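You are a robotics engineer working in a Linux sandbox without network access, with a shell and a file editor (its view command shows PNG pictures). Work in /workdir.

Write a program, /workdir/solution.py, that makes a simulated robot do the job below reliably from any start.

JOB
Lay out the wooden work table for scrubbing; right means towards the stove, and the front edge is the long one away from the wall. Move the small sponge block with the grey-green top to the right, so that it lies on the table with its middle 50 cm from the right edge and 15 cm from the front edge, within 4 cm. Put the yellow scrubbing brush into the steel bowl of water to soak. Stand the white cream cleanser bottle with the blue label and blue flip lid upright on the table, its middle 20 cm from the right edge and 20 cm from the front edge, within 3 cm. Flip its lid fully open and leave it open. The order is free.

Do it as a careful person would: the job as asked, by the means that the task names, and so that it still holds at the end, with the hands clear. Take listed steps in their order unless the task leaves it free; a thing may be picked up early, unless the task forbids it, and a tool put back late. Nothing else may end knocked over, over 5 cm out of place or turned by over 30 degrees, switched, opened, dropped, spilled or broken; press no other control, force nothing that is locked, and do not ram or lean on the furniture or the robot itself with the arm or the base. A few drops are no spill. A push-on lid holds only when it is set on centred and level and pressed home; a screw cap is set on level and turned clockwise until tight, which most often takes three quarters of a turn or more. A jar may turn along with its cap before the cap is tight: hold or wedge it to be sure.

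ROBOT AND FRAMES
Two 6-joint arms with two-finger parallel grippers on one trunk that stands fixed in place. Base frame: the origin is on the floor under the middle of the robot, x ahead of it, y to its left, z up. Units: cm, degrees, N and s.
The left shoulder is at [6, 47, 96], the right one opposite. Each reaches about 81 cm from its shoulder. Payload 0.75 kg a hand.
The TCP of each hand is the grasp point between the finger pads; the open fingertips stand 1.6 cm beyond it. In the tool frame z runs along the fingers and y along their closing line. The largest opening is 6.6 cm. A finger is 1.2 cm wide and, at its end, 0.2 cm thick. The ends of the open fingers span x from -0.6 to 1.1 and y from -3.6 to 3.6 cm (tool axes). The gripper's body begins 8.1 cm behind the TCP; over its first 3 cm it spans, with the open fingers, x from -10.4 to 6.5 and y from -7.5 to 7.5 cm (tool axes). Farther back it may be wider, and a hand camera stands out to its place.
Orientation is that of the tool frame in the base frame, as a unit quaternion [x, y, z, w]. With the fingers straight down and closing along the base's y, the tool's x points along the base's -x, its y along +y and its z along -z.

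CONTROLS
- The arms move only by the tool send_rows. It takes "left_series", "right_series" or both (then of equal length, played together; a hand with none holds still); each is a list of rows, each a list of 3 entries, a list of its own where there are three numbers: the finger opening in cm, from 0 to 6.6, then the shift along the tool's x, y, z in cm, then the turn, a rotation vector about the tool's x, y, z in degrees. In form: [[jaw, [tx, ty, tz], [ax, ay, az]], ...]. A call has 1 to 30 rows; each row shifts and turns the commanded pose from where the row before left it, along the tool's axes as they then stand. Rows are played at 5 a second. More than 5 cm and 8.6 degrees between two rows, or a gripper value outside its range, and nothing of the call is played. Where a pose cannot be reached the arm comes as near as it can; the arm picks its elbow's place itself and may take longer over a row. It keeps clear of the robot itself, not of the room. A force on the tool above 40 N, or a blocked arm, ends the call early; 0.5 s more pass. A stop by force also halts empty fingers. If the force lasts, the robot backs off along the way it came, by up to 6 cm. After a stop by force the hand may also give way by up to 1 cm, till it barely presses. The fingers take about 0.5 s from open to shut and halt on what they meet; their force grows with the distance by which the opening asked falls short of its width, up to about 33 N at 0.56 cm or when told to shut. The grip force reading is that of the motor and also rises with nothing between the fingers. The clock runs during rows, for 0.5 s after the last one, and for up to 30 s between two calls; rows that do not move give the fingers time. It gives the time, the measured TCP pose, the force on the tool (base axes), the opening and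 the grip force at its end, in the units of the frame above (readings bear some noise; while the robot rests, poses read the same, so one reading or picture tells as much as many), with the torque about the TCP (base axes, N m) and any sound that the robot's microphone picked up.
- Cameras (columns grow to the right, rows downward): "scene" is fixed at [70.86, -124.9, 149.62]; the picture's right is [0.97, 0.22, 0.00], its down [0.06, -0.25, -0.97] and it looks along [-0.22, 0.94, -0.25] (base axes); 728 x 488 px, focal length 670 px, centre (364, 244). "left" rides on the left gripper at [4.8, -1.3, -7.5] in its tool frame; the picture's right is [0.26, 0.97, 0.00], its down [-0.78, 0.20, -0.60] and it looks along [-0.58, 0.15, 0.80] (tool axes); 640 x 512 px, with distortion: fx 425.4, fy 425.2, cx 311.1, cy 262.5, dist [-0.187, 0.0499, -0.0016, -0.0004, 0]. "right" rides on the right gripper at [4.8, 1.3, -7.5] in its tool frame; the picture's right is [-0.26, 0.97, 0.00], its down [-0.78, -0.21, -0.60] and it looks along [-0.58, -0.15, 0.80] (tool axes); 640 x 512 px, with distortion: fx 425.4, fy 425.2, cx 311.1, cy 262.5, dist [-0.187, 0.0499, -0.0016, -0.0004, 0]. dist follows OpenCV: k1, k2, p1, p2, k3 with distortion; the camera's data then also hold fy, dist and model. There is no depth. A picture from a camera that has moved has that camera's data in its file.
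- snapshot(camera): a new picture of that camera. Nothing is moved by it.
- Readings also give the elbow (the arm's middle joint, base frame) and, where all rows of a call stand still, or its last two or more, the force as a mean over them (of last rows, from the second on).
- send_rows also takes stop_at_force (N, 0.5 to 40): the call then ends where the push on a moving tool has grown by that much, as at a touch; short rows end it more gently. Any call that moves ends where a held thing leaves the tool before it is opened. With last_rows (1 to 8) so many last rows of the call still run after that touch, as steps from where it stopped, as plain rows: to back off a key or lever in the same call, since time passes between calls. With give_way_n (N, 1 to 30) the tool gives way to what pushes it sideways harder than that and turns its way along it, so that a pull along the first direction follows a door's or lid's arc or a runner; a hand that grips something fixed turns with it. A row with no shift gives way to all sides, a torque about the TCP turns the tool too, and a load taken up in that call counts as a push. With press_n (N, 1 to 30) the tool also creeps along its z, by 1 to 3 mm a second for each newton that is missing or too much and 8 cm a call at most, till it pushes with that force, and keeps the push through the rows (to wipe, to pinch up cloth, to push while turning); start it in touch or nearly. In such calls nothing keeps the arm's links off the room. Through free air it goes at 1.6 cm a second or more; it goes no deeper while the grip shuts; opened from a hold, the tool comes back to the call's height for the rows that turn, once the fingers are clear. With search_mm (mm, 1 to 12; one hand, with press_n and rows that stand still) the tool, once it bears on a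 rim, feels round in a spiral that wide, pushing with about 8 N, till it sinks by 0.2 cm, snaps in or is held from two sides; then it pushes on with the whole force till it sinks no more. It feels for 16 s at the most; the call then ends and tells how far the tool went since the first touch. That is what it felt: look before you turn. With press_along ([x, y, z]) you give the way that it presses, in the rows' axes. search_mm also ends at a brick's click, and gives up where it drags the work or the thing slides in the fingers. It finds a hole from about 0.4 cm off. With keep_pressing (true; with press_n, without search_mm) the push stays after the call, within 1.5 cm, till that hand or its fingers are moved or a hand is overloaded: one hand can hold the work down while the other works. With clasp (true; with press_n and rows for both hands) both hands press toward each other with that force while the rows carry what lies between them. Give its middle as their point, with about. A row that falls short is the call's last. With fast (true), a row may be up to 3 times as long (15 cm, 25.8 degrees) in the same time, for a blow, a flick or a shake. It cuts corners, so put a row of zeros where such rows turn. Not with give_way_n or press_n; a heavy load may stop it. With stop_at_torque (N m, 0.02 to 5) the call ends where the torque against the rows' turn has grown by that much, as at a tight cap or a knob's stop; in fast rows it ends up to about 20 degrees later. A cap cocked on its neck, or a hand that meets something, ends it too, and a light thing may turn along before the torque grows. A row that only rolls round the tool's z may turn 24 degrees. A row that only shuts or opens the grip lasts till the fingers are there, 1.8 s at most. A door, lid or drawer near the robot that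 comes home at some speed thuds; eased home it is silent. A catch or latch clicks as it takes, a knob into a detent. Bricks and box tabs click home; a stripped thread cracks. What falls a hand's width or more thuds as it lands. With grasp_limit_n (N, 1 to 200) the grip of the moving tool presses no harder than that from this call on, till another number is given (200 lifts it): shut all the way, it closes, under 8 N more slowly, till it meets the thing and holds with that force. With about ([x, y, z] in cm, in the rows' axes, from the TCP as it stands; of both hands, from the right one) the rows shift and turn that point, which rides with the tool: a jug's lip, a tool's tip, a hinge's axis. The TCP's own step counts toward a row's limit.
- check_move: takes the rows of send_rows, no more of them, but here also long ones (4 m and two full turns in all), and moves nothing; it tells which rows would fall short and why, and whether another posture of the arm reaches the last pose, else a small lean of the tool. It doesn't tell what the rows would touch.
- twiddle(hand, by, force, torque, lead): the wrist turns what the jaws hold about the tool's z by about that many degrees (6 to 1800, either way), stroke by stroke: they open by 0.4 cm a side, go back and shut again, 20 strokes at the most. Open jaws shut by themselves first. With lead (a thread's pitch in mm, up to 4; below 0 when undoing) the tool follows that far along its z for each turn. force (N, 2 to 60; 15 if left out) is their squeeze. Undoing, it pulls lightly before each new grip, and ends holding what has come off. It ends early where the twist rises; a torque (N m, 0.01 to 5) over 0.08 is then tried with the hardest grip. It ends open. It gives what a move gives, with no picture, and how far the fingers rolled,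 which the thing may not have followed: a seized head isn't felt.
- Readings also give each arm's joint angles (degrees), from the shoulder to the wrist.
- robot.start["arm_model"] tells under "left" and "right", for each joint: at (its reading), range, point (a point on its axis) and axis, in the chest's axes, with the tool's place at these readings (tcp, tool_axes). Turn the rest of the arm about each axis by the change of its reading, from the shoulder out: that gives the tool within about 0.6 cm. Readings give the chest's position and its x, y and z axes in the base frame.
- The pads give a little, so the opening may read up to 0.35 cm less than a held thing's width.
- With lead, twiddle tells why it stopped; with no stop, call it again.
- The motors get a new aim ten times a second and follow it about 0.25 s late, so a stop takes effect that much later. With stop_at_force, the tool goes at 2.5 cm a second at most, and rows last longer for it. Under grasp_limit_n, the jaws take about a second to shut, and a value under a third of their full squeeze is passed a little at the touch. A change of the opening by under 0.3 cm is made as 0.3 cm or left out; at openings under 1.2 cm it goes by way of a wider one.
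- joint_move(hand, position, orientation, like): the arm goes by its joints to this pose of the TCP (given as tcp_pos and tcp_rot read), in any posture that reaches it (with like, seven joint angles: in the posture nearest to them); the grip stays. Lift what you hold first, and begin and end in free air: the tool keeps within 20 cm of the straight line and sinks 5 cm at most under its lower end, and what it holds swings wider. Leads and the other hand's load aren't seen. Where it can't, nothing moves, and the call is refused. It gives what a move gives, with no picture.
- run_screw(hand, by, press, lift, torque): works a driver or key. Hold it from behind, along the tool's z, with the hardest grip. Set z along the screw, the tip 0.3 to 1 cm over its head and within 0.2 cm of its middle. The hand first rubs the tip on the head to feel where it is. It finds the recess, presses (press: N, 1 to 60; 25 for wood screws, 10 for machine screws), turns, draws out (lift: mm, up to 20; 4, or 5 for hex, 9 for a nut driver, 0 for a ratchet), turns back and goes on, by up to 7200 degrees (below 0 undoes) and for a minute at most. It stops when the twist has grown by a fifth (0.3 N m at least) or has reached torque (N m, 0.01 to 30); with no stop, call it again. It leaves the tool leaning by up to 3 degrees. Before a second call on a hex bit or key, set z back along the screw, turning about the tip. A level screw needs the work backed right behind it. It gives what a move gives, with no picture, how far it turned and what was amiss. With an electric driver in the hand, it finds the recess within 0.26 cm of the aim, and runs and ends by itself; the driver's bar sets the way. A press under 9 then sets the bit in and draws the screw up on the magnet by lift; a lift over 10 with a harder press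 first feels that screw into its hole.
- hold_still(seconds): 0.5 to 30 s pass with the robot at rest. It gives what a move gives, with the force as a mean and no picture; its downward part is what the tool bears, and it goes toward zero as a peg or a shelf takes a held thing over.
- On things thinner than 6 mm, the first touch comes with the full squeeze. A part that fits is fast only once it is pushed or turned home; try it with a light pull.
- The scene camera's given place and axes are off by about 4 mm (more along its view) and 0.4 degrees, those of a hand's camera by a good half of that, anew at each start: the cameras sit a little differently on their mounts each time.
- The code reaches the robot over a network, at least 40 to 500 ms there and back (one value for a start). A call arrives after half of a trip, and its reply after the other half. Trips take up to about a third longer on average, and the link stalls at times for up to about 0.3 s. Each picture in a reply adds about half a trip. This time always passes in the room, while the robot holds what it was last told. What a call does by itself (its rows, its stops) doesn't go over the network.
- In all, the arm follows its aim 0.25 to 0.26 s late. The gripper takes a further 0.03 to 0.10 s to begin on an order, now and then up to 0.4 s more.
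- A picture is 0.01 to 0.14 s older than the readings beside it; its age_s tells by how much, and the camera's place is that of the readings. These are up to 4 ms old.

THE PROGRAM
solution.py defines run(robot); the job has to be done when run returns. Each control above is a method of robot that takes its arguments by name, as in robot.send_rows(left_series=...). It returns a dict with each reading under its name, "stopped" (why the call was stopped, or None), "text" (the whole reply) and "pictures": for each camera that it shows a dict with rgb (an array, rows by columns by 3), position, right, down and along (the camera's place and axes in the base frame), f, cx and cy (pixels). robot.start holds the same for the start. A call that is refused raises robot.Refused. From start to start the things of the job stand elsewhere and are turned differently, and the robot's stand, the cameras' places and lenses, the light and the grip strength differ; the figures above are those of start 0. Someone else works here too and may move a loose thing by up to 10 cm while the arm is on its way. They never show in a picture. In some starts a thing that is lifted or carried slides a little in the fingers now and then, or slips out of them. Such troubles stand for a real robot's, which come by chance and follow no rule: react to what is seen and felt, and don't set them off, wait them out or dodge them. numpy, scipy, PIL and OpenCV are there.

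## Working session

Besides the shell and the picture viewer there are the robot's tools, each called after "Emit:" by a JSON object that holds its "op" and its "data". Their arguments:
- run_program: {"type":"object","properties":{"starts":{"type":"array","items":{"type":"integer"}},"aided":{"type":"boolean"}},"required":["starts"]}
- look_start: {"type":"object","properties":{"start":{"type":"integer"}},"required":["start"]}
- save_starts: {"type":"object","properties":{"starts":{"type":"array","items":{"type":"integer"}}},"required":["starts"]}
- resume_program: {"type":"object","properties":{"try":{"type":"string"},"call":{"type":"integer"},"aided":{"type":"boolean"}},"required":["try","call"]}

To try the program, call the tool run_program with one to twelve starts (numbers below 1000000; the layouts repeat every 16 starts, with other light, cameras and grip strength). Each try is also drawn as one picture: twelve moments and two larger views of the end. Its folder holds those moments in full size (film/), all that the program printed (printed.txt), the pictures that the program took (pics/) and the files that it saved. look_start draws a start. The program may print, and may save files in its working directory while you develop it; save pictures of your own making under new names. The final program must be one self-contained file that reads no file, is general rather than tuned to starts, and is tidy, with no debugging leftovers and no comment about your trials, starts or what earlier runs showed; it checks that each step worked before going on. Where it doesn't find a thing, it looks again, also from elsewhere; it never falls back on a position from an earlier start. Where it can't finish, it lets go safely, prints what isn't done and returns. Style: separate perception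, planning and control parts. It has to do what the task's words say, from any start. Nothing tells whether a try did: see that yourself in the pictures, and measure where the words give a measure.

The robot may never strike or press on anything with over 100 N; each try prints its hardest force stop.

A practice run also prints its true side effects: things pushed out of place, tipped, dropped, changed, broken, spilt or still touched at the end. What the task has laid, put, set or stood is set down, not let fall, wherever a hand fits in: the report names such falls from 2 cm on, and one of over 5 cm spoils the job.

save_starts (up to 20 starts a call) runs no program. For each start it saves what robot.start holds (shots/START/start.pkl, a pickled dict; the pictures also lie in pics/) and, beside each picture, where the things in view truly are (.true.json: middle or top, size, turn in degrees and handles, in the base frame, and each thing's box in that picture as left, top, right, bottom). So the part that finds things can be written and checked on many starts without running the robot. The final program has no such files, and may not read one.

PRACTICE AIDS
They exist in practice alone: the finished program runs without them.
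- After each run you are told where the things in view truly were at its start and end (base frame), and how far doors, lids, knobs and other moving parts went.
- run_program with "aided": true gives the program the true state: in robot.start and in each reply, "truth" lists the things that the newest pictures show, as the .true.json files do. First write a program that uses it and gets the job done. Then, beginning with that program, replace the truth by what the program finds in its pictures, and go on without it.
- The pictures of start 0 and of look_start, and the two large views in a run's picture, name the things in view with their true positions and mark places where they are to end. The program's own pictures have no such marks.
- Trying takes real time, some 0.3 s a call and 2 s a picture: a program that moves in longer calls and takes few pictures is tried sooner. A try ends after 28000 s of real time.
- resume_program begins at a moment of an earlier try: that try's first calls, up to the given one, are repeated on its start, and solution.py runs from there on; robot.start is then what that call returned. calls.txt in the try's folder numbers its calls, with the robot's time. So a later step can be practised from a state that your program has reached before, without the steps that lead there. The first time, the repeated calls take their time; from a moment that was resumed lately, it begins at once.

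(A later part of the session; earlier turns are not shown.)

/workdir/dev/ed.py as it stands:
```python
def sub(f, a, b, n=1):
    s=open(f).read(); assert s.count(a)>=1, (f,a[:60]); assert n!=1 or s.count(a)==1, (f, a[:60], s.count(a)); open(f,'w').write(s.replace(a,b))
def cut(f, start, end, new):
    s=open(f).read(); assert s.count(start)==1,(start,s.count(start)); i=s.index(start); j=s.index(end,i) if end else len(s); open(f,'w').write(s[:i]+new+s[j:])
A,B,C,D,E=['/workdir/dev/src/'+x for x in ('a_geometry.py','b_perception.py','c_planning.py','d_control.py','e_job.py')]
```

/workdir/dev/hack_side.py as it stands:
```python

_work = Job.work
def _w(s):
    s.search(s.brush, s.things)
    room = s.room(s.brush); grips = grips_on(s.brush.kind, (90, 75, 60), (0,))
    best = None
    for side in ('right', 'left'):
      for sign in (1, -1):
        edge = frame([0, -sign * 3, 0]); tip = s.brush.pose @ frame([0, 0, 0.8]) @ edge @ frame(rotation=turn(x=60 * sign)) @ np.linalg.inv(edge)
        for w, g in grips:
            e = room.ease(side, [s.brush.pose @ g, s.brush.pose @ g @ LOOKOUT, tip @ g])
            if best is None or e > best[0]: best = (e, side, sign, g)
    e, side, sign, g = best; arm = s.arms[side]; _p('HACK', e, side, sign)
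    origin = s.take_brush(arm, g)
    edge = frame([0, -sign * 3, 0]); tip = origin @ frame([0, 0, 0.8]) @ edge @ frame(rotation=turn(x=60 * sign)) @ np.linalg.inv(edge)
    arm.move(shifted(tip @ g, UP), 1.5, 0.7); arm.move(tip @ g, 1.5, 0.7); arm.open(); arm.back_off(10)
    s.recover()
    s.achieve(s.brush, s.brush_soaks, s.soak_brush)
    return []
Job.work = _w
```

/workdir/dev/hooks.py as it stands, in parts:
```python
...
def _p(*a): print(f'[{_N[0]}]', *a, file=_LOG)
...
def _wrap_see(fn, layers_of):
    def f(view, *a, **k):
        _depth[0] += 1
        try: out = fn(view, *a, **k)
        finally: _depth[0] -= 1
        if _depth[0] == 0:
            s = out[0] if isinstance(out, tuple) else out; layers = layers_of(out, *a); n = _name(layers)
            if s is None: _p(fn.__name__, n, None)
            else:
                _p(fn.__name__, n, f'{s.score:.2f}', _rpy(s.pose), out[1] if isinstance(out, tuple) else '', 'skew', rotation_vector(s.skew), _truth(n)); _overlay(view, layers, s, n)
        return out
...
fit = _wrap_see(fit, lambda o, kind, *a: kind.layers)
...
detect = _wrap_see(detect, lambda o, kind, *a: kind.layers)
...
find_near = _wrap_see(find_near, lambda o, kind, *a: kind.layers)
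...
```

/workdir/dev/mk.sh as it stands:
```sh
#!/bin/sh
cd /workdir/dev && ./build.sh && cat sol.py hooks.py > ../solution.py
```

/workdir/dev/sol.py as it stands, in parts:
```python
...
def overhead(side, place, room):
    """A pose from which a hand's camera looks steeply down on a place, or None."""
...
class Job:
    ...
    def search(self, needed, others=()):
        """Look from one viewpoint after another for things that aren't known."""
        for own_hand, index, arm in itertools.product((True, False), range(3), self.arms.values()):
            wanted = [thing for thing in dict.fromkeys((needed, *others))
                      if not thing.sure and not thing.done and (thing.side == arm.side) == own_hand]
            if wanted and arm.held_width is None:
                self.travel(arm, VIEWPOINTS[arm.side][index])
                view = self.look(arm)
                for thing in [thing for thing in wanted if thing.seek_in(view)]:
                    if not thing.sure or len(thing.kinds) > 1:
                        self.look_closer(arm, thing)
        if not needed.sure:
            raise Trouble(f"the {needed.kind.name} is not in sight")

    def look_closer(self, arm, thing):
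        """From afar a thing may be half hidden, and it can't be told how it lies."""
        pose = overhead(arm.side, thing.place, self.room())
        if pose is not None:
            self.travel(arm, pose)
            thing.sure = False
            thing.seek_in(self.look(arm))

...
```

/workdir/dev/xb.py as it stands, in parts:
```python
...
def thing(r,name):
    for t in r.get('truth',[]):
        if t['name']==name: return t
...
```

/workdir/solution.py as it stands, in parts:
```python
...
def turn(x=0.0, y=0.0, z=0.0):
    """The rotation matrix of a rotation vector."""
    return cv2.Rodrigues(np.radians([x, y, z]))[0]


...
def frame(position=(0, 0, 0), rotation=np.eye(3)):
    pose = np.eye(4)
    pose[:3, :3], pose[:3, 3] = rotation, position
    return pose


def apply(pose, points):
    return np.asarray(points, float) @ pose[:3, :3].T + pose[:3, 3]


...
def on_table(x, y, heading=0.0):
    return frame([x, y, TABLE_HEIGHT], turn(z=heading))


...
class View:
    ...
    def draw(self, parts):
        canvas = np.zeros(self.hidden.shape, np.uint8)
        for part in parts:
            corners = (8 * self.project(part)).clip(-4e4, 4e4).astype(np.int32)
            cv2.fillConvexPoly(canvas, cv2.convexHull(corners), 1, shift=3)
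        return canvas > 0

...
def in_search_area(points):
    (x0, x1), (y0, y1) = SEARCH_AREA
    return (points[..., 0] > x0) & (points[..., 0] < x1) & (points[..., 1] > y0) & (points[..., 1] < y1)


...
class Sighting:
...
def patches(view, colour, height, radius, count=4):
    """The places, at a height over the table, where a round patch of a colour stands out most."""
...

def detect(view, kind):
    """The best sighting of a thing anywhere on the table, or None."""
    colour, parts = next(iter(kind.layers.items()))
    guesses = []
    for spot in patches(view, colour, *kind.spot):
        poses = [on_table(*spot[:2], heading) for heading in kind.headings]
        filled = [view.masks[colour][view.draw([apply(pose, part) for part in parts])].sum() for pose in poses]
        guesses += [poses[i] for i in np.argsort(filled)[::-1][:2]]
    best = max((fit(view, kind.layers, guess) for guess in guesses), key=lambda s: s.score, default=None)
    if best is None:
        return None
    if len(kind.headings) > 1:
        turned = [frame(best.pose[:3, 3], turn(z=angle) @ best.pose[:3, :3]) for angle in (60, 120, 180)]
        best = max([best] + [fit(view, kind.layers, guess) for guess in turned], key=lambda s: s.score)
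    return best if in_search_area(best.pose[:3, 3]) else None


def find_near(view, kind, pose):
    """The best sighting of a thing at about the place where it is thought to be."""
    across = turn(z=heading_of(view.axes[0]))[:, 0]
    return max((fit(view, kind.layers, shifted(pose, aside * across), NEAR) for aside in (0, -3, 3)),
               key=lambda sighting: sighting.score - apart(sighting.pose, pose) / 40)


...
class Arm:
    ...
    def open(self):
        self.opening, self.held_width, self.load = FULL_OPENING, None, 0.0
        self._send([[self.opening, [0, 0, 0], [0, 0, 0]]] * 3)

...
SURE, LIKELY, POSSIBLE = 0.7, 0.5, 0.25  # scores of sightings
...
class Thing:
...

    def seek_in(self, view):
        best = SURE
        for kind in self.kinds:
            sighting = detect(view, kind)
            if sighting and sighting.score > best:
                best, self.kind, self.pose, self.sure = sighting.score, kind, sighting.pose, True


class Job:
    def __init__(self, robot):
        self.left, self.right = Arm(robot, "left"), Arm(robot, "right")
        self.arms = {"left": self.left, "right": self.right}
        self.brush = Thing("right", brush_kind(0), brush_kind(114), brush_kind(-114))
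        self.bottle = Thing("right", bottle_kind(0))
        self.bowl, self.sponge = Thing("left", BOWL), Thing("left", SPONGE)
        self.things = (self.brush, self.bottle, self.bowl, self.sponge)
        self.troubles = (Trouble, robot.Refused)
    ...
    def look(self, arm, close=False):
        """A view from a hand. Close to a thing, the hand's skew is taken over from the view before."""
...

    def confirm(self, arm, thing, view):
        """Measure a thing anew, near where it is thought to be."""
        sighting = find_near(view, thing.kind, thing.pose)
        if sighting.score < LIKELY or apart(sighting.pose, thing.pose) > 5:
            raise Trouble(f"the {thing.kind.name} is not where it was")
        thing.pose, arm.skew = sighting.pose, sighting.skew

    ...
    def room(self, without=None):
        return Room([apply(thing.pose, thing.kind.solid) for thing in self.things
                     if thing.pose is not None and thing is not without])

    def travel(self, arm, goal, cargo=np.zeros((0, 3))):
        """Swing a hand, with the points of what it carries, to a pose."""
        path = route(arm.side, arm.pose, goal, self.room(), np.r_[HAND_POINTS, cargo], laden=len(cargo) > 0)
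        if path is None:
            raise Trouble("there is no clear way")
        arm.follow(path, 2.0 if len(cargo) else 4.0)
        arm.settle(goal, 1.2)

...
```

```bash
cd /workdir/dev; cat > e8.py <<'EOF'
from ed import *
cut(E,'    def seek_in(self, view):','class Job:','''    def seek_in(self, view):
        """Take on the best sighting in a view if it is a sure one. Gives the place where it may be, or None."""
        found = [(detect(view, kind), kind) for kind in self.kinds]
        sighting, kind = max(found, key=lambda pair: pair[0].score)
        self.sure = sighting.score > SURE
        if self.sure:
            self.kind, self.pose = kind, sighting.pose
        return sighting.pose[:3, 3] if sighting.score > POSSIBLE else None


''')
sub(E,'''                for thing in [thing for thing in wanted if thing.seek_in(view)]:
                    if not thing.sure or len(thing.kinds) > 1:
                        self.look_closer(arm, thing)
''','''                for thing, place in [(thing, thing.seek_in(view)) for thing in wanted]:
                    if place is not None and (len(thing.kinds) > 1 or not thing.sure):
                        self.look_closer(arm, thing, place)
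''')
cut(E,'    def look_closer(','    def confirm(','''    def look_closer(self, arm, thing, place):
        """From afar a thing may be half hidden, and it can't be told which way up it lies."""
        pose = overhead(arm.side, place, self.room())
        if pose is not None:
            self.travel(arm, pose)
            thing.seek_in(self.look(arm))

''')
cut(B,'def detect(','def find_near(','''def detect(view, kind):
    """The best sighting of a thing anywhere on the table; its score is 0 if there is no sign of it."""
    def best_of_fits(guesses):
        sightings = [fit(view, kind, guess) for guess in guesses]
        return max((sighting for sighting in sightings if in_search_area(sighting.pose[:3, 3])),
                   key=lambda sighting: sighting.score, default=Sighting(np.eye(4), 0.0, view.skew))

    colour, parts = next(iter(kind.layers.items()))
    guesses = []
    for spot in patches(view, colour, *kind.spot):
        poses = [on_table(*spot[:2], heading) for heading in kind.headings]
        filled = [view.masks[colour][view.draw([apply(pose, part) for part in parts])].sum() for pose in poses]
        guesses += [poses[i] for i in np.argsort(filled)[::-1][:2]]
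    best = best_of_fits(guesses)
    if best.score > 0 and len(kind.headings) > 1:
        turned = best_of_fits(best.pose @ frame(rotation=turn(z=angle)) for angle in (60, 120, 180))
        best = max(best, turned, key=lambda sighting: sighting.score)
    return best


''')
s=open('hooks.py').read()
s=s.replace("if s is None: _p(fn.__name__, n, None)","if s.score == 0: pass")
open('hooks.py','w').write(s)
EOF
python e8.py; ./mk.sh; cat hack_side.py >> ../solution.py
```

```text
(no output)
```

Emit:
{"op": "run_program", "data": {"starts": [0,1,4,13], "aided": true}}

```text
start 0: the program ran to its end; ended at 280 s after 106 calls; force stops 0; side effects: none; picture: runs/021_start0/film.png
truly, at the start (base frame, cm): white scrub sponge middle [41.0, 48.5, 91.4]; work table top [61.0, 23.5, 90.0], turned -90.0 degrees; scrubbing brush middle [33.3, -7.9, 94.2], turned -24.0 degrees; steel mixing bowl middle [68.0, 26.4, 95.0], turned 91.0 degrees; cream cleanser middle [53.6, -1.7, 100.3], turned -90.0 degrees; cream cleanser flip lid middle [53.6, -1.7, 111.0], turned to -0.0 degrees (shut 0.0, open 150.0)
truly, at the end (base frame, cm): white scrub sponge middle [41.0, 48.5, 91.4]; work table top [61.0, 23.5, 90.0], turned -90.0 degrees; scrubbing brush middle [67.5, 27.7, 95.2], turned 7.0 degrees; steel mixing bowl middle [67.4, 26.8, 95.0], turned 92.0 degrees; cream cleanser middle [53.6, -1.7, 100.3], turned -90.0 degrees; cream cleanser flip lid middle [53.6, -1.7, 111.0], turned to -0.0 degrees (shut 0.0, open 150.0)
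truly, parts that move: cream cleanser flip lid turns from 0 (shut) to 150 (open) degrees: -0 at the start, -0 to -0 on the way, -0 at the end; right table drawer slides from 0 (shut) to 360 (open) mm: 0 at the start, 0 to 0 on the way, 0 at the end; kitchen cleaner spray bottle trigger turns from 0 (shut) to 20 (open) degrees: -0 at the start, -0 to -0 on the way, -0 at the end
brush: the bowl is not where it was
The table is laid out.

start 1: the program ran to its end; ended at 340 s after 115 calls; force stops 0; side effects: none; picture: runs/021_start1/film.png
truly, at the start (base frame, cm): white scrub sponge middle [41.0, 48.5, 91.4]; scrubbing brush middle [32.4, -22.7, 94.2], turned 17.0 degrees; steel mixing bowl middle [59.8, 29.4, 95.0], turned 11.0 degrees; cream cleanser middle [50.1, 0.7, 100.3], turned -90.0 degrees; cream cleanser flip lid middle [50.1, 0.7, 111.0], turned to -0.0 degrees (shut 0.0, open 150.0)
truly, at the end (base frame, cm): white scrub sponge middle [41.0, 48.5, 91.4]; scrubbing brush middle [59.5, 28.7, 95.2], turned -39.0 degrees; steel mixing bowl middle [59.7, 29.3, 95.0], turned 10.0 degrees; cream cleanser middle [50.1, 0.7, 100.3], turned -90.0 degrees; cream cleanser flip lid middle [50.1, 0.7, 111.0], turned to -0.0 degrees (shut 0.0, open 150.0)
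truly, parts that move: cream cleanser flip lid turns from 0 (shut) to 150 (open) degrees: -0 at the start, -0 to -0 on the way, -0 at the end; right table drawer slides from 0 (shut) to 360 (open) mm: 0 at the start, 0 to 0 on the way, 0 at the end; cooktop spray trigger turns from 0 (shut) to 24 (open) degrees: -0 at the start, -0 to -0 on the way, -0 at the end
brush: the brush is not where it was
brush: the brush is not where it was
The table is laid out.

start 4: the program ran to its end; ended at 206 s after 84 calls; force stops 0; side effects: none; picture: runs/021_start4/film.png
truly, at the start (base frame, cm): white scrub sponge middle [46.0, 43.5, 91.4]; work table top [66.0, 18.5, 90.0], turned -90.0 degrees; scrubbing brush middle [39.9, -13.5, 94.2], turned 41.0 degrees; steel mixing bowl middle [66.5, 24.4, 95.0], turned 63.0 degrees; cream cleanser middle [51.9, -6.7, 100.3], turned -90.0 degrees; cream cleanser flip lid middle [51.9, -6.7, 111.0], turned to -0.0 degrees (shut 0.0, open 150.0)
truly, at the end (base frame, cm): white scrub sponge middle [46.0, 43.5, 91.4]; work table top [66.0, 18.5, 90.0], turned -90.0 degrees; scrubbing brush middle [66.8, 24.2, 95.2], turned -35.0 degrees; steel mixing bowl middle [66.6, 24.5, 95.0], turned 65.0 degrees; cream cleanser middle [51.9, -6.7, 100.3], turned -90.0 degrees; cream cleanser flip lid middle [51.9, -6.7, 111.0], turned to -0.0 degrees (shut 0.0, open 150.0)
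truly, parts that move: cream cleanser flip lid turns from 0 (shut) to 150 (open) degrees: -0 at the start, -0 to -0 on the way, -0 at the end; right table drawer slides from 0 (shut) to 360 (open) mm: 0 at the start, 0 to 0 on the way, 0 at the end
The table is laid out.

start 13: the program ran to its end; ended at 224 s after 97 calls; force stops 0; side effects: none; picture: runs/021_start13/film.png
truly, at the start (base frame, cm): white scrub sponge middle [41.0, 48.5, 91.4]; scrubbing brush middle [38.7, -14.8, 94.2], turned 36.0 degrees; steel mixing bowl middle [64.8, 23.1, 95.0], turned 128.0 degrees; cream cleanser middle [53.6, -0.1, 100.3], turned -90.0 degrees; cream cleanser flip lid middle [53.6, -0.1, 111.0], turned to -0.0 degrees (shut 0.0, open 150.0)
truly, at the end (base frame, cm): white scrub sponge middle [41.0, 48.5, 91.4]; scrubbing brush middle [64.9, 23.1, 97.7], turned -21.0 degrees; steel mixing bowl middle [64.8, 23.1, 95.0], turned 128.0 degrees; cream cleanser middle [53.6, -0.1, 100.3], turned -90.0 degrees; cream cleanser flip lid middle [53.6, -0.1, 111.0], turned to -0.0 degrees (shut 0.0, open 150.0)
truly, parts that move: cream cleanser flip lid turns from 0 (shut) to 150 (open) degrees: -0 at the start, -0 to -0 on the way, -0 at the end; cooktop spray trigger turns from 0 (shut) to 24 (open) degrees: -0 at the start, -0 to -0 on the way, -0 at the end; right table drawer slides from 0 (shut) to 360 (open) mm: 0 at the start, 0 to 0 on the way, 0 at the end; kitchen cleaner spray bottle trigger turns from 0 (shut) to 20 (open) degrees: -0 at the start, -0 to -0 on the way, -0 at the end
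The table is laid out.
```

```bash
cd /workdir/dev; cat build.sh mk.sh; ./build.sh; wc sol.py; cat src/a_geometry.py src/b_perception.py
```

```text
#!/bin/sh
cd /workdir/dev && cat src/[a-z]_*.py > sol.py
#!/bin/sh
cd /workdir/dev && ./build.sh && cat sol.py hooks.py > ../solution.py
 1387  7980 66950 sol.py
"""Lay out the work table for scrubbing: brush into the bowl, cleanser stood open, sponge moved.

The parts, in order: geometry and shapes, perception, planning, control, and the job itself.
Lengths are in cm and angles in degrees; a pose is a 4 x 4 matrix in the robot's base frame.
"""
import itertools
from contextlib import suppress
from dataclasses import dataclass
from functools import partial

import cv2
import numpy as np
from scipy.optimize import least_squares
from scipy.spatial import ConvexHull, cKDTree
from scipy.spatial.transform import Rotation

# ======================================================================================
# Geometry and shapes
# ======================================================================================

TABLE_HEIGHT = 90.0
FULL_OPENING = 6.6
UP = np.array([0.0, 0.0, 1.0])


def turn(x=0.0, y=0.0, z=0.0):
    """The rotation matrix of a rotation vector."""
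    return cv2.Rodrigues(np.radians([x, y, z]))[0]


def rotation_vector(rotation):
    return Rotation.from_matrix(rotation).as_rotvec(degrees=True)


def frame(position=(0, 0, 0), rotation=np.eye(3)):
    pose = np.eye(4)
    pose[:3, :3], pose[:3, 3] = rotation, position
    return pose


def apply(pose, points):
    return np.asarray(points, float) @ pose[:3, :3].T + pose[:3, 3]


def shifted(pose, shift):
    return frame(pose[:3, 3] + shift, pose[:3, :3])


def swivel(centre, angle):
    """A turn about the upright through a point."""
    return frame(centre, turn(z=angle)) @ frame(-np.asarray(centre))


def facing(heading, pitch, roll=0.0):
    """Tool axes for fingers that point along a heading, pitched down from level and rolled."""
    return turn(z=heading) @ turn(y=90 + pitch) @ turn(z=roll)


def heading_of(vector):
    return np.degrees(np.arctan2(vector[1], vector[0]))


def wrapped(angles):
    return (angles + 180) % 360 - 180


def tilt_of(pose):
    return np.degrees(np.arccos(np.clip(pose[2, 2], -1, 1)))


def apart(pose, other):
    """The level distance between two poses."""
    return np.linalg.norm((pose - other)[:2, 3])


def on_table(x, y, heading=0.0):
    return frame([x, y, TABLE_HEIGHT], turn(z=heading))


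def between(start, end, share):
    twist = rotation_vector(end[:3, :3] @ start[:3, :3].T)
    return frame(start[:3, 3] + share * (end - start)[:3, 3], turn(*(share * twist)) @ start[:3, :3])


def separation(start, end):
    """The distance and the angle between two poses."""
    return np.linalg.norm((end - start)[:3, 3]), np.linalg.norm(rotation_vector(end[:3, :3] @ start[:3, :3].T))


def line(start, end):
    """Poses along a straight line, about 1 cm apart, both ends included."""
    distance, angle = separation(start, end)
    return [between(start, end, share) for share in np.linspace(0, 1, int(max(distance, angle / 3)) + 2)]


def box(xs, ys, zs):
    return np.array(list(itertools.product(xs, ys, zs)), float)


def oval(z, rx, ry, power=2.0, count=32):
    """Points round a level superellipse."""
    angles = np.arange(count) * 2 * np.pi / count
    unit = np.c_[np.cos(angles), np.sin(angles)]
    return np.c_[np.sign(unit) * np.abs(unit) ** (2 / power) * [rx, ry], np.full(count, z)]


def loft(sections):
    """The convex parts between neighbouring cross-sections."""
    return [np.r_[a, b] for a, b in zip(sections, sections[1:])]


def skin(parts, spacing=1.0):
    """Points spread over the surfaces of convex parts."""
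    points = []
    for part in parts:
        for corners in part[ConvexHull(part).simplices]:
            count = int(np.ptp(corners, axis=0).max() / spacing * 1.5) + 1
            weights = [(i, j, count - i - j) for i in range(count + 1) for j in range(count + 1 - i)]
            points.append(np.array(weights) @ corners / count)
    points = np.concatenate(points)
    return points[np.unique(np.round(points / spacing), axis=0, return_index=True)[1]]


def finger_parts(opening):
    finger = np.r_[box((-0.5, 0.9), (0, 0.25), [1.6]), box((-0.9, 2.2), (0, 3.8), [-4.0, -6.5])]
    return [(finger + [0, opening / 2, 0]) * [1, sign, 1] for sign in (1, -1)]


GRIPPER_PARTS = [box((-3, 3.5), (-7.5, 7.5), (-11.1, -7.5)),  # the rail of the fingers
                 box((3, 6.5), (-3, 3), (-11, -7)),  # the hand camera
                 box((-12, -3), (-2.8, 2.8), (-15, -9)),  # the bracket opposite
                 box((-3, 3), (-3, 3), (-22, -11))]  # the wrist


@dataclass(eq=False)
class Kind:
    """A thing as it lies on the table, in a frame of its own that sits under its middle."""
    name: str
    layers: dict  # colour -> the convex parts that show it; the first colour is searched for
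    covers: tuple = ()  # parts of other colours that may stand in front of those
    spot: tuple = ()  # height and radius of the patch of that first colour
    headings: range = range(1)  # headings to begin a fit from
    solid: np.ndarray = None  # surface points, to keep clear of
    holds: tuple = ()  # frames in which fingers from above can close along y, the best first


def brush_kind(roll):
    """The brush on its bristles, to be taken by the handle; or rolled onto a side, to be taken by the block."""
    outline = [(-8.15, 1.5), (-7.4, 2.3), (3.5, 3.15), (5.0, 2.9), (7.7, 0.9), (8.15, 0.2)]
    arch = [(-6.4, 3.6, -90, 0.9, 1.2), (-6.2, 6.2, -70, 0.95, 1.3), (-4.6, 7.3, -10, 1.05, 1.4),
            (2.6, 7.3, 10, 1.05, 1.4), (4.3, 6.2, 60, 0.95, 1.3), (5.3, 3.6, 90, 0.9, 1.2)]
    back = np.concatenate([box([x], (-y, y), (2.4, 3.6)) for x, y in outline])
    bristles = np.concatenate([box([0.95 * x], (-0.9 * y, 0.9 * y), (0, 2.4)) for x, y in outline])
    handle = loft([apply(frame([x, 0, z], turn(y=lean + 90)), oval(0, thick, wide, count=12))
                   for x, z, lean, thick, wide in arch])
    solid = skin([np.r_[back, back * [1, 1, 0]]] + handle)
    if not roll:
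        return Kind("brush", {"yellow": [back] + handle}, spot=(4.5, 4.5), headings=range(0, 360, 20), solid=solid,
                    holds=tuple(frame([x, 0, 7]) for x in (-1, -3.6, 1.6)))
    side, rest = np.sign(roll), frame([0, 0, 2.6], turn(x=roll)) @ frame([0, 0, -4.2])
    return Kind("brush", {"yellow": [apply(rest, part) for part in [back] + handle]}, covers=(apply(rest, bristles),),
                spot=(2.5, 4.0), headings=range(0, 360, 20), solid=apply(rest, solid),
                holds=tuple(rest @ frame([x, 1.3 * side, 1.5], turn(x=-90 * side)) for x in (0, -2.5, 2.5)))


def sponge_kind():
    top, whole = (box((-4.55, 4.55), (-2.9, 2.9), (bottom, 2.7)) for bottom in (2.25, 0))
    return Kind("sponge", {"green": [top]}, spot=(2.6, 3.2), headings=range(0, 180, 15), solid=skin([whole]),
                holds=(frame([0, 0, 2.2]),))


RIM = oval(10, 10.9, 10.9, count=48)


def bowl_kind():
    heights = np.linspace(0, 10, 14)
    radii = np.interp(heights, [0, 1.5, 4, 8, 9.6, 10], [4.7, 6.5, 8.4, 10, 10.3, 11])
    shell = np.concatenate([oval(z, r, r, count=64) for z, r in zip(heights, radii)])
    return Kind("bowl", {"grey or yellow": [RIM]}, spot=(10, 10), solid=shell)


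# The bottle's x runs from the lid's thumb tab to its hinge.
HINGE = np.array([2.0, 0.0, 20.7])
COLLAR = np.r_[oval(19.1, 1.9, 1.9), oval(20.5, 1.9, 1.9)]
NECK = np.r_[oval(17.0, 2.2, 3.0), oval(19.2, 2.1, 2.1)]  # a little oversize
LID = [np.r_[oval(20.5, 1.9, 1.9), oval(21.4, 1.9, 1.9)], box((-2.35, -1.5), (-0.6, 0.6), (20.6, 20.9))]


def lid_parts(angle):
    return [(part - HINGE) @ turn(y=angle).T + HINGE for part in LID]


def bottle_kind(lid_angle):
    body = [np.r_[oval(0.1, 2.0, 3.7, 2.5), oval(0.7, 2.3, 4.0, 2.5), oval(14.8, 2.3, 4.0, 2.5),
                  oval(16.0, 2.15, 3.6, 2.4), oval(19.0, 1.7, 1.7)]]
    cap = [COLLAR] + lid_parts(lid_angle)
    return Kind("bottle", {"blue": cap, "not wood": body + cap}, spot=(20.5, 2.2), headings=range(0, 360, 30),
                solid=skin(body + cap))


SPONGE, BOWL = sponge_kind(), bowl_kind()


# ======================================================================================
# Perception
# ======================================================================================

SEARCH_AREA = ((15.0, 90.0), (-55.0, 75.0))  # the x and y that the hands can work in
MAP_STEP = 0.4


def grown(mask, pixels):
    return cv2.dilate(mask.astype(np.uint8), np.ones((2 * pixels + 1,) * 2, np.uint8)) > 0


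def shrunk(mask, pixels):
    return ~grown(~mask, pixels)


def border(mask):
    """The columns and rows of a mask's rim."""
    inner = cv2.erode(mask.astype(np.uint8), cv2.getStructuringElement(cv2.MORPH_CROSS, (3, 3))) > 0
    return np.argwhere(mask & ~inner)[:, ::-1]


class View:
    """One picture, straightened to a pinhole camera and sorted into colours.

    A hand's camera is turned by some degrees from where it is read, about the TCP. `skew` holds
    the part of that turn that has been measured, and `doubt` the size of what is left of it.
    """

    def __init__(self, picture, tint=None, tool=None, opening=FULL_OPENING):
        self.read_origin = np.array(picture["position"], float)
        self.read_axes = np.array([picture["right"], picture["down"], picture["along"]], float)
        self.pivot = self.read_origin if tool is None else tool[:3, 3]
        self.doubt = 0.4 if tool is None else 3.5
        self.set_skew(np.eye(3))
        self._straighten(picture)
        self.masks = {}
        if tool is not None:
            self.hide([apply(tool, part) for part in finger_parts(opening)])
        self._sort_colours(tint)

    def _straighten(self, picture):
        rgb = np.asarray(picture["rgb"])
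        height, width = rgb.shape[:2]
        pad = 50 if "dist" in picture else 0
        self.focal, self.centre = picture["f"], np.array([picture["cx"], picture["cy"]]) + pad
        lens = np.array([[self.focal, 0, picture["cx"]], [0, picture.get("fy", self.focal), picture["cy"]], [0, 0, 1]])
        pinhole = np.array([[self.focal, 0, self.centre[0]], [0, self.focal, self.centre[1]], [0, 0, 1]])
        cols, rows = cv2.initUndistortRectifyMap(lens, np.array(picture.get("dist", np.zeros(5)), float), None,
                                                 pinhole, (width + 2 * pad, height + 2 * pad), cv2.CV_32FC1)
        self.rgb = cv2.remap(rgb, cols, rows, cv2.INTER_LINEAR, borderMode=cv2.BORDER_REPLICATE)
        self.hidden = (cols < 1) | (rows < 1) | (cols > width - 2) | (rows > height - 2)

    def _sort_colours(self, tint):
        """Colours are judged against the table's own tint, which takes out the cast of light and camera."""
        logs = np.log(cv2.GaussianBlur(self.rgb.astype(np.float32), (0, 0), 0.9) + 3)
        red, blue, light = logs[..., 0] - logs[..., 1], logs[..., 2] - logs[..., 1], logs[..., 1]
        self.levels = self.on_level(np.dstack(np.meshgrid(*map(np.arange, red.shape[::-1]))), TABLE_HEIGHT)
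        woody = (self.rgb.max(2) > 80) & (np.abs(red - 0.27) < 0.19) & (np.abs(blue + 0.45) < 0.2)
        woody &= in_search_area(self.levels) & ~self.hidden
        self.tint = np.array([0.26, -0.42, 4.85]) if tint is None else tint
        if woody.sum() > 20000:
            self.tint = np.median(np.c_[red[woody], blue[woody], light[woody]], axis=0)
        red, cool, light = red - self.tint[0], blue - self.tint[1], light - self.tint[2]
        green, lit = -(red + 0.72 * cool), logs.max(2) > np.log(45)
        warmth = np.exp(red + light) - 0.5 * np.exp(cool + light)  # the floor is wood too, but duller
        table = warmth > 0.76 * (np.percentile(warmth[woody], 80) if woody.any() else 0.5)
        yellow = (green > 0.17) & (cool < -0.08) & lit
        colours = {"yellow": yellow,
                   "green": (green > 0.05) & (cool > 0.15) & (cool < 0.45) & lit,
                   "blue": (cool > np.where(lit, 0.62, 0.78)) & (logs.max(2) > np.log(30)),
                   "grey or yellow": (cool > 0.17) & (cool < 0.55) | (green > 0.17),
                   "not wood": (cool > 0.18) | (green > 0.17),
                   "table": table & (np.abs(cool) < 0.2) & (np.abs(green) < 0.12)}
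        self.masks = {name: grown(shrunk(grown(mask, 1), 2), 1) & ~self.hidden for name, mask in colours.items()}

    def hide(self, parts, colour=None):
        """Leave out what lies behind these parts, or behind anything of a colour."""
        self.hidden = self.hidden | grown(self.draw(parts) | self.masks.get(colour, False), 11)
        self.masks = {name: mask & ~self.hidden for name, mask in self.masks.items()}

    def set_skew(self, skew):
        self.skew = skew
        self.axes = self.read_axes @ skew.T
        self.origin = self.pivot + skew @ (self.read_origin - self.pivot)

    def project(self, points):
        local = (points - self.origin) @ self.axes.T
        return self.centre + self.focal * local[..., :2] / np.maximum(local[..., 2:], 0.5)

    def rays(self, pixels):
        slopes = (np.asarray(pixels, float) - self.centre) / self.focal
        return np.concatenate([slopes, np.ones_like(slopes[..., :1])], axis=-1) @ self.axes

    def on_level(self, pixels, height):
        rays = self.rays(pixels)
        return self.origin + rays * ((height - self.origin[2]) / np.minimum(rays[..., 2:], -1e-3))

    def pixels_per_cm(self, point):
        return self.focal / max((point - self.origin) @ self.axes[2], 4.0)

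    def draw(self, parts):
        canvas = np.zeros(self.hidden.shape, np.uint8)
        for part in parts:
            corners = (8 * self.project(part)).clip(-4e4, 4e4).astype(np.int32)
            cv2.fillConvexPoly(canvas, cv2.convexHull(corners), 1, shift=3)
        return canvas > 0

    def edges(self, colour):
        """The rim of a colour, but for where it only runs into something that hides it."""
        points = border(self.masks[colour])
        return points[~grown(self.hidden, 2)[points[:, 1], points[:, 0]]].astype(float)

    def sample(self, colour, points):
        """At each point in space: 1 where the colour shows, 0 where it doesn't, and whether it is in sight."""
        cols, rows = np.moveaxis(self.project(points).astype(np.float32), -1, 0)
        shows, sight = (cv2.remap(mask.astype(np.float32), cols, rows, cv2.INTER_LINEAR)
                        for mask in (self.masks[colour], ~self.hidden))
        ahead = (points - self.origin) @ self.axes[2] > 1
        return shows * ahead, sight * ahead

    def _streaks(self):
        """For each streak of the table's grain, the normal of the plane through it and the camera."""
        wood = shrunk(self.masks["table"], 7) & in_search_area(self.levels)
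        shade = cv2.GaussianBlur(self.rgb[..., 1].astype(np.float32), (0, 0), 1.2)
        across, down = cv2.Sobel(shade, -1, 1, 0), cv2.Sobel(shade, -1, 0, 1)
        rows, cols = 6 * np.argwhere(wood[::6, ::6]).T
        a, b, c = (cv2.GaussianBlur(product * wood, (0, 0), 5)[rows, cols]
                   for product in (across * across, across * down, down * down))
        clear = np.hypot(2 * b, a - c) > 0.8 * (a + c) + 1e-6
        pixels, angles = np.c_[cols, rows][clear], 0.5 * np.arctan2(2 * b, a - c)[clear]
        normals = np.cross(self.rays(pixels), self.rays(pixels + np.c_[-np.sin(angles), np.cos(angles)]))
        return normals / np.linalg.norm(normals, axis=1, keepdims=True)

    def grain(self):
        """The level direction that the table's grain runs in."""
        normals = self._streaks()
        directions = np.array([turn(z=heading)[:, 0] for heading in np.arange(45, 135, 0.1)])
        return directions[(softened(np.degrees(normals @ directions.T) / 1.5) ** 2).sum(0).argmin()]

    def align_with_grain(self, grain, stiff_axis):
        """Measure the skew from the table's grain, whose true direction is known.

        The grain says nothing of turns about itself; there it helps that the arm errs little about
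        the axis of its shoulder and elbow.
        """
        normals = self._streaks()
        if len(normals) < 500:
            return

        def misfit(skew):
            slant = np.degrees(normals @ turn(*skew).T @ grain)
            return np.r_[softened(slant / 1.5) * np.sqrt(60 / len(slant)), skew / 3.5, skew @ stiff_axis / 0.8]

        self.set_skew(turn(*least_squares(misfit, np.zeros(3)).x))
        self.doubt = 1.2


def in_search_area(points):
    (x0, x1), (y0, y1) = SEARCH_AREA
    return (points[..., 0] > x0) & (points[..., 0] < x1) & (points[..., 1] > y0) & (points[..., 1] < y1)


def softened(errors):
    """Residuals whose squares sum to a Cauchy loss, so that outliers count for little."""
    return np.sign(errors) * np.sqrt(np.log1p(errors ** 2))


def beyond_outline(view, parts, pixels):
    """How far each pixel lies outside the outline that convex parts have together (inside: below 0)."""
    distances = []
    for part in parts:
        corners = view.project(part)
        corners = corners[cv2.convexHull(corners.astype(np.float32), returnPoints=False)[:, 0]]
        sides = np.roll(corners, -1, axis=0) - corners
        normals = sides[:, ::-1] * [1, -1] / (np.linalg.norm(sides, axis=1, keepdims=True) + 1e-9)
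        distances.append((pixels @ normals.T - (corners * normals).sum(1)).max(1))
    return np.min(distances, axis=0) + 0.5


@dataclass
class Sighting:
    pose: np.ndarray
    score: float  # 0 to 1: how well the shape, at this pose, explains the picture
    skew: np.ndarray  # the view's skew, as refined by the fit


RESTING = (8.0, 8.0, 0.5, 0.3, 0.3, 60.0)  # how far a thing may be from a guess: x, y, z, and turns about them
NEAR = (1.5, 1.5, 0.5, 0.3, 0.3, 4.0)
CLOSE = (0.7, 0.7, 0.3, 0.3, 0.3, 2.0)


def match(view, kind, pose):
    """How well a thing's coloured parts at a pose fill their colours and meet those colours' rims."""
    scores = []
    hidden = view.hidden | view.draw([apply(pose, part) for part in kind.covers])
    for colour, parts in kind.layers.items():
        parts = [apply(pose, part) for part in parts]
        whole = view.draw(parts)
        visible, rim, edges = whole & ~hidden, border(whole), view.edges(colour)
        rim = rim[~grown(hidden, 2)[rim[:, 1], rim[:, 0]]]
        if len(rim) < 25 or len(edges) == 0:
            continue
        scale = view.pixels_per_cm(parts[0].mean(0))
        met = cKDTree(edges).query(rim)[0] < 1.5 + 0.2 * scale
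        in_sight = min(1.0, 3 * len(rim) / cv2.arcLength(cv2.convexHull(
            view.project(np.concatenate(parts)).astype(np.float32)), True))
        scores.append(view.masks[colour][visible].mean() * met.mean() * in_sight)
    return float(np.mean(scores)) if scores else 0.0


def fit(view, kind, guess, freedom=RESTING, reach=3.0):
    """Shift and turn a thing, and within its doubt the view, till its outline lies on the colours' rims."""
    skew, layers, covers = view.skew, kind.layers, kind.covers
    middle = np.concatenate([part for parts in layers.values() for part in parts]).mean(0)
    anchor = apply(guess, middle)
    scale = view.pixels_per_cm(anchor)
    spreads = np.r_[freedom, [view.doubt] * 3]
    edges = {colour: view.edges(colour) for colour in layers}

    def pose_at(state):
        view.set_skew(turn(*state[6:]) @ skew)
        return frame(anchor + state[:3], turn(*state[3:6]) @ guess[:3, :3]) @ frame(-middle)

    def distances(state, parts, pixels):
        pose = pose_at(state)
        return beyond_outline(view, [apply(pose, part) for part in parts], pixels)

    state = np.zeros(9)
    for gate in (reach, reach / 2, 0.8, 0.45):
        near = {colour: pixels[np.abs(distances(state, layers[colour], pixels)) < gate * scale + 2]
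                for colour, pixels in edges.items() if len(pixels)}
        if covers:
            near = {colour: pixels[distances(state, covers, pixels) > 0] for colour, pixels in near.items()}
        near = {colour: pixels[::len(pixels) // 150 + 1] for colour, pixels in near.items() if len(pixels) > 15}
        if not near:
            break

        def misfit(state):
            errors = [distances(state, layers[colour], pixels) / (gate * scale / 5 + 0.5) for colour, pixels in near.items()]
            return np.concatenate([softened(error) * np.sqrt(60 / len(error)) for error in errors] + [state / spreads])

        state = least_squares(misfit, state, x_scale=np.minimum(spreads, [1] * 3 + [5] * 6), max_nfev=15).x
    pose = pose_at(state)
    sighting = Sighting(pose, match(view, kind, pose), view.skew)
    view.set_skew(skew)
    return sighting


def map_grid(xs, ys, height):
    return np.dstack(np.meshgrid(np.arange(*xs, MAP_STEP), np.arange(*ys, MAP_STEP), height, indexing="ij"))


def patches(view, colour, height, radius, count=4):
    """The places, at a height over the table, where a round patch of a colour stands out most."""
    grid = map_grid(*SEARCH_AREA, TABLE_HEIGHT + height)
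    shows, sight = view.sample(colour, grid)

    def share(size):
        disc = cv2.getStructuringElement(cv2.MORPH_ELLIPSE, (2 * int(size / MAP_STEP) + 1,) * 2).astype(np.float32)
        return cv2.filter2D(shows, -1, disc) / np.maximum(cv2.filter2D(sight, -1, disc), 0.5 * disc.sum())

    strength = cv2.GaussianBlur(share(radius) - 0.8 * share(1.6 * radius), (0, 0), 2)
    found = []
    while len(found) < count and strength.max() > 0.08:
        found.append(grid[np.unravel_index(strength.argmax(), strength.shape)])
        strength[np.linalg.norm(grid - found[-1], axis=2) < 1.5 * radius + 2] = 0
    return found


def detect(view, kind):
    """The best sighting of a thing anywhere on the table; its score is 0 if there is no sign of it."""
    def best_of_fits(guesses):
        sightings = [fit(view, kind, guess) for guess in guesses]
        return max((sighting for sighting in sightings if in_search_area(sighting.pose[:3, 3])),
                   key=lambda sighting: sighting.score, default=Sighting(np.eye(4), 0.0, view.skew))

    colour, parts = next(iter(kind.layers.items()))
    guesses = []
    for spot in patches(view, colour, *kind.spot):
        poses = [on_table(*spot[:2], heading) for heading in kind.headings]
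        filled = [view.masks[colour][view.draw([apply(pose, part) for part in parts])].sum() for pose in poses]
        guesses += [poses[i] for i in np.argsort(filled)[::-1][:2]]
    best = best_of_fits(guesses)
    if best.score > 0 and len(kind.headings) > 1:
        turned = best_of_fits(best.pose @ frame(rotation=turn(z=angle)) for angle in (60, 120, 180))
        best = max(best, turned, key=lambda sighting: sighting.score)
    return best


def find_near(view, kind, pose):
    """The best sighting of a thing at about the place where it is thought to be."""
    across = turn(z=heading_of(view.axes[0]))[:, 0]
    return max((fit(view, kind, shifted(pose, aside * across), NEAR) for aside in (0, -3, 3)),
               key=lambda sighting: sighting.score - apart(sighting.pose, pose) / 40)


def find_corner(view, heading):
    """The table's front right corner, with x towards the wall and y along the front edge; or None."""
    level = on_table(0, 0, heading)
    grid = apply(level, map_grid((5, 60), (-75, 0), 0.0))
    shows, sight = view.sample("table", grid)
    lengths = []
    for axis in (0, 1):
        inside, outside = ([np.roll(layer, steps, axis) for layer in (shows, sight)] for steps in (-2, 2))
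        step = (inside[0] - outside[0]) * (inside[1] * outside[1] > 0.99)
        step = cv2.GaussianBlur(step, (0, 0), 1.2)
        lengths.append(MAP_STEP * np.flip(np.cumsum(np.flip(step, 1 - axis), 1 - axis), 1 - axis))
    best = np.unravel_index((lengths[0] + lengths[1]).argmax(), shows.shape)
    return on_table(*grid[best][:2], heading) if min(lengths[0][best], lengths[1][best]) > 3 else None


def brush_in(view, bowl):
    """Whether the brush shows inside the bowl's rim, and nowhere just outside of it."""
    inside, around = (view.draw([apply(bowl, oval(10, radius, radius))]) for radius in (11.5, 16))
    within, beyond = ((view.masks["yellow"] & area).sum() / inside.sum() for area in (inside, around & ~inside))
    return within > 0.05 and beyond < 0.3 * within


def read_cap(view, guess):
    """From a close side view: the bottle's sighting, with the hinge on its true side, and the lid's angle."""
    def drawn(pose, angle):
        """The cap, and the area round it in which it could show."""
        cap, neck, around = (view.draw([apply(pose, part) for part in parts]) for parts in
                             ([COLLAR] + lid_parts(angle), [NECK], [box((-7, 7), (-2, 2), (19, 26))]))
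        return cap, around & ~neck & ~view.hidden

    def centred(pose, angle):
        cap = drawn(pose, angle)[0] & ~view.hidden
        blue = view.masks["blue"] & view.draw([apply(pose, box((-7, 7), (-2, 2), (16, 27)))])
        if not (cap.any() and blue.any()):
            return pose
        offset = (np.argwhere(blue).mean(0) - np.argwhere(cap).mean(0))[::-1]
        return shifted(pose, offset @ view.axes[:2] / view.pixels_per_cm(apply(pose, HINGE)))

    def overlap(sighting, angle):
        view.set_skew(sighting.skew)
        (cap, counted), blue = drawn(sighting.pose, angle), view.masks["blue"]
        view.set_skew(skew)
        unproven = 0.4 * (cap & view.hidden).sum()
        return (cap & blue & counted).sum() / max(((cap | blue) & counted).sum() + unproven, 1)

    def fitted(pose, angle, reach):
        cap = Kind("cap", {"blue": [COLLAR] + lid_parts(angle)}, covers=(NECK,))
        sighting = fit(view, cap, pose, (2, 2, 1, 1.5, 1.5, 0.5), reach)
        sighting.score = overlap(sighting, angle)
        return sighting, angle

    def refined(sighting, _):
        return fitted(sighting.pose, max(range(0, 151, 5), key=lambda angle: overlap(sighting, angle)), 1.0)

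    skew = view.skew
    tries = sorted((fitted(centred(guess @ frame(rotation=turn(z=half)), angle), angle, 2.0) for half in (0, 180)
                    for angle in (0, 18, 40, 70, 110, 150)), key=lambda result: -result[0].score)
    return max((refined(*refined(*result)) for result in tries[:3]), key=lambda result: result[0].score)
```

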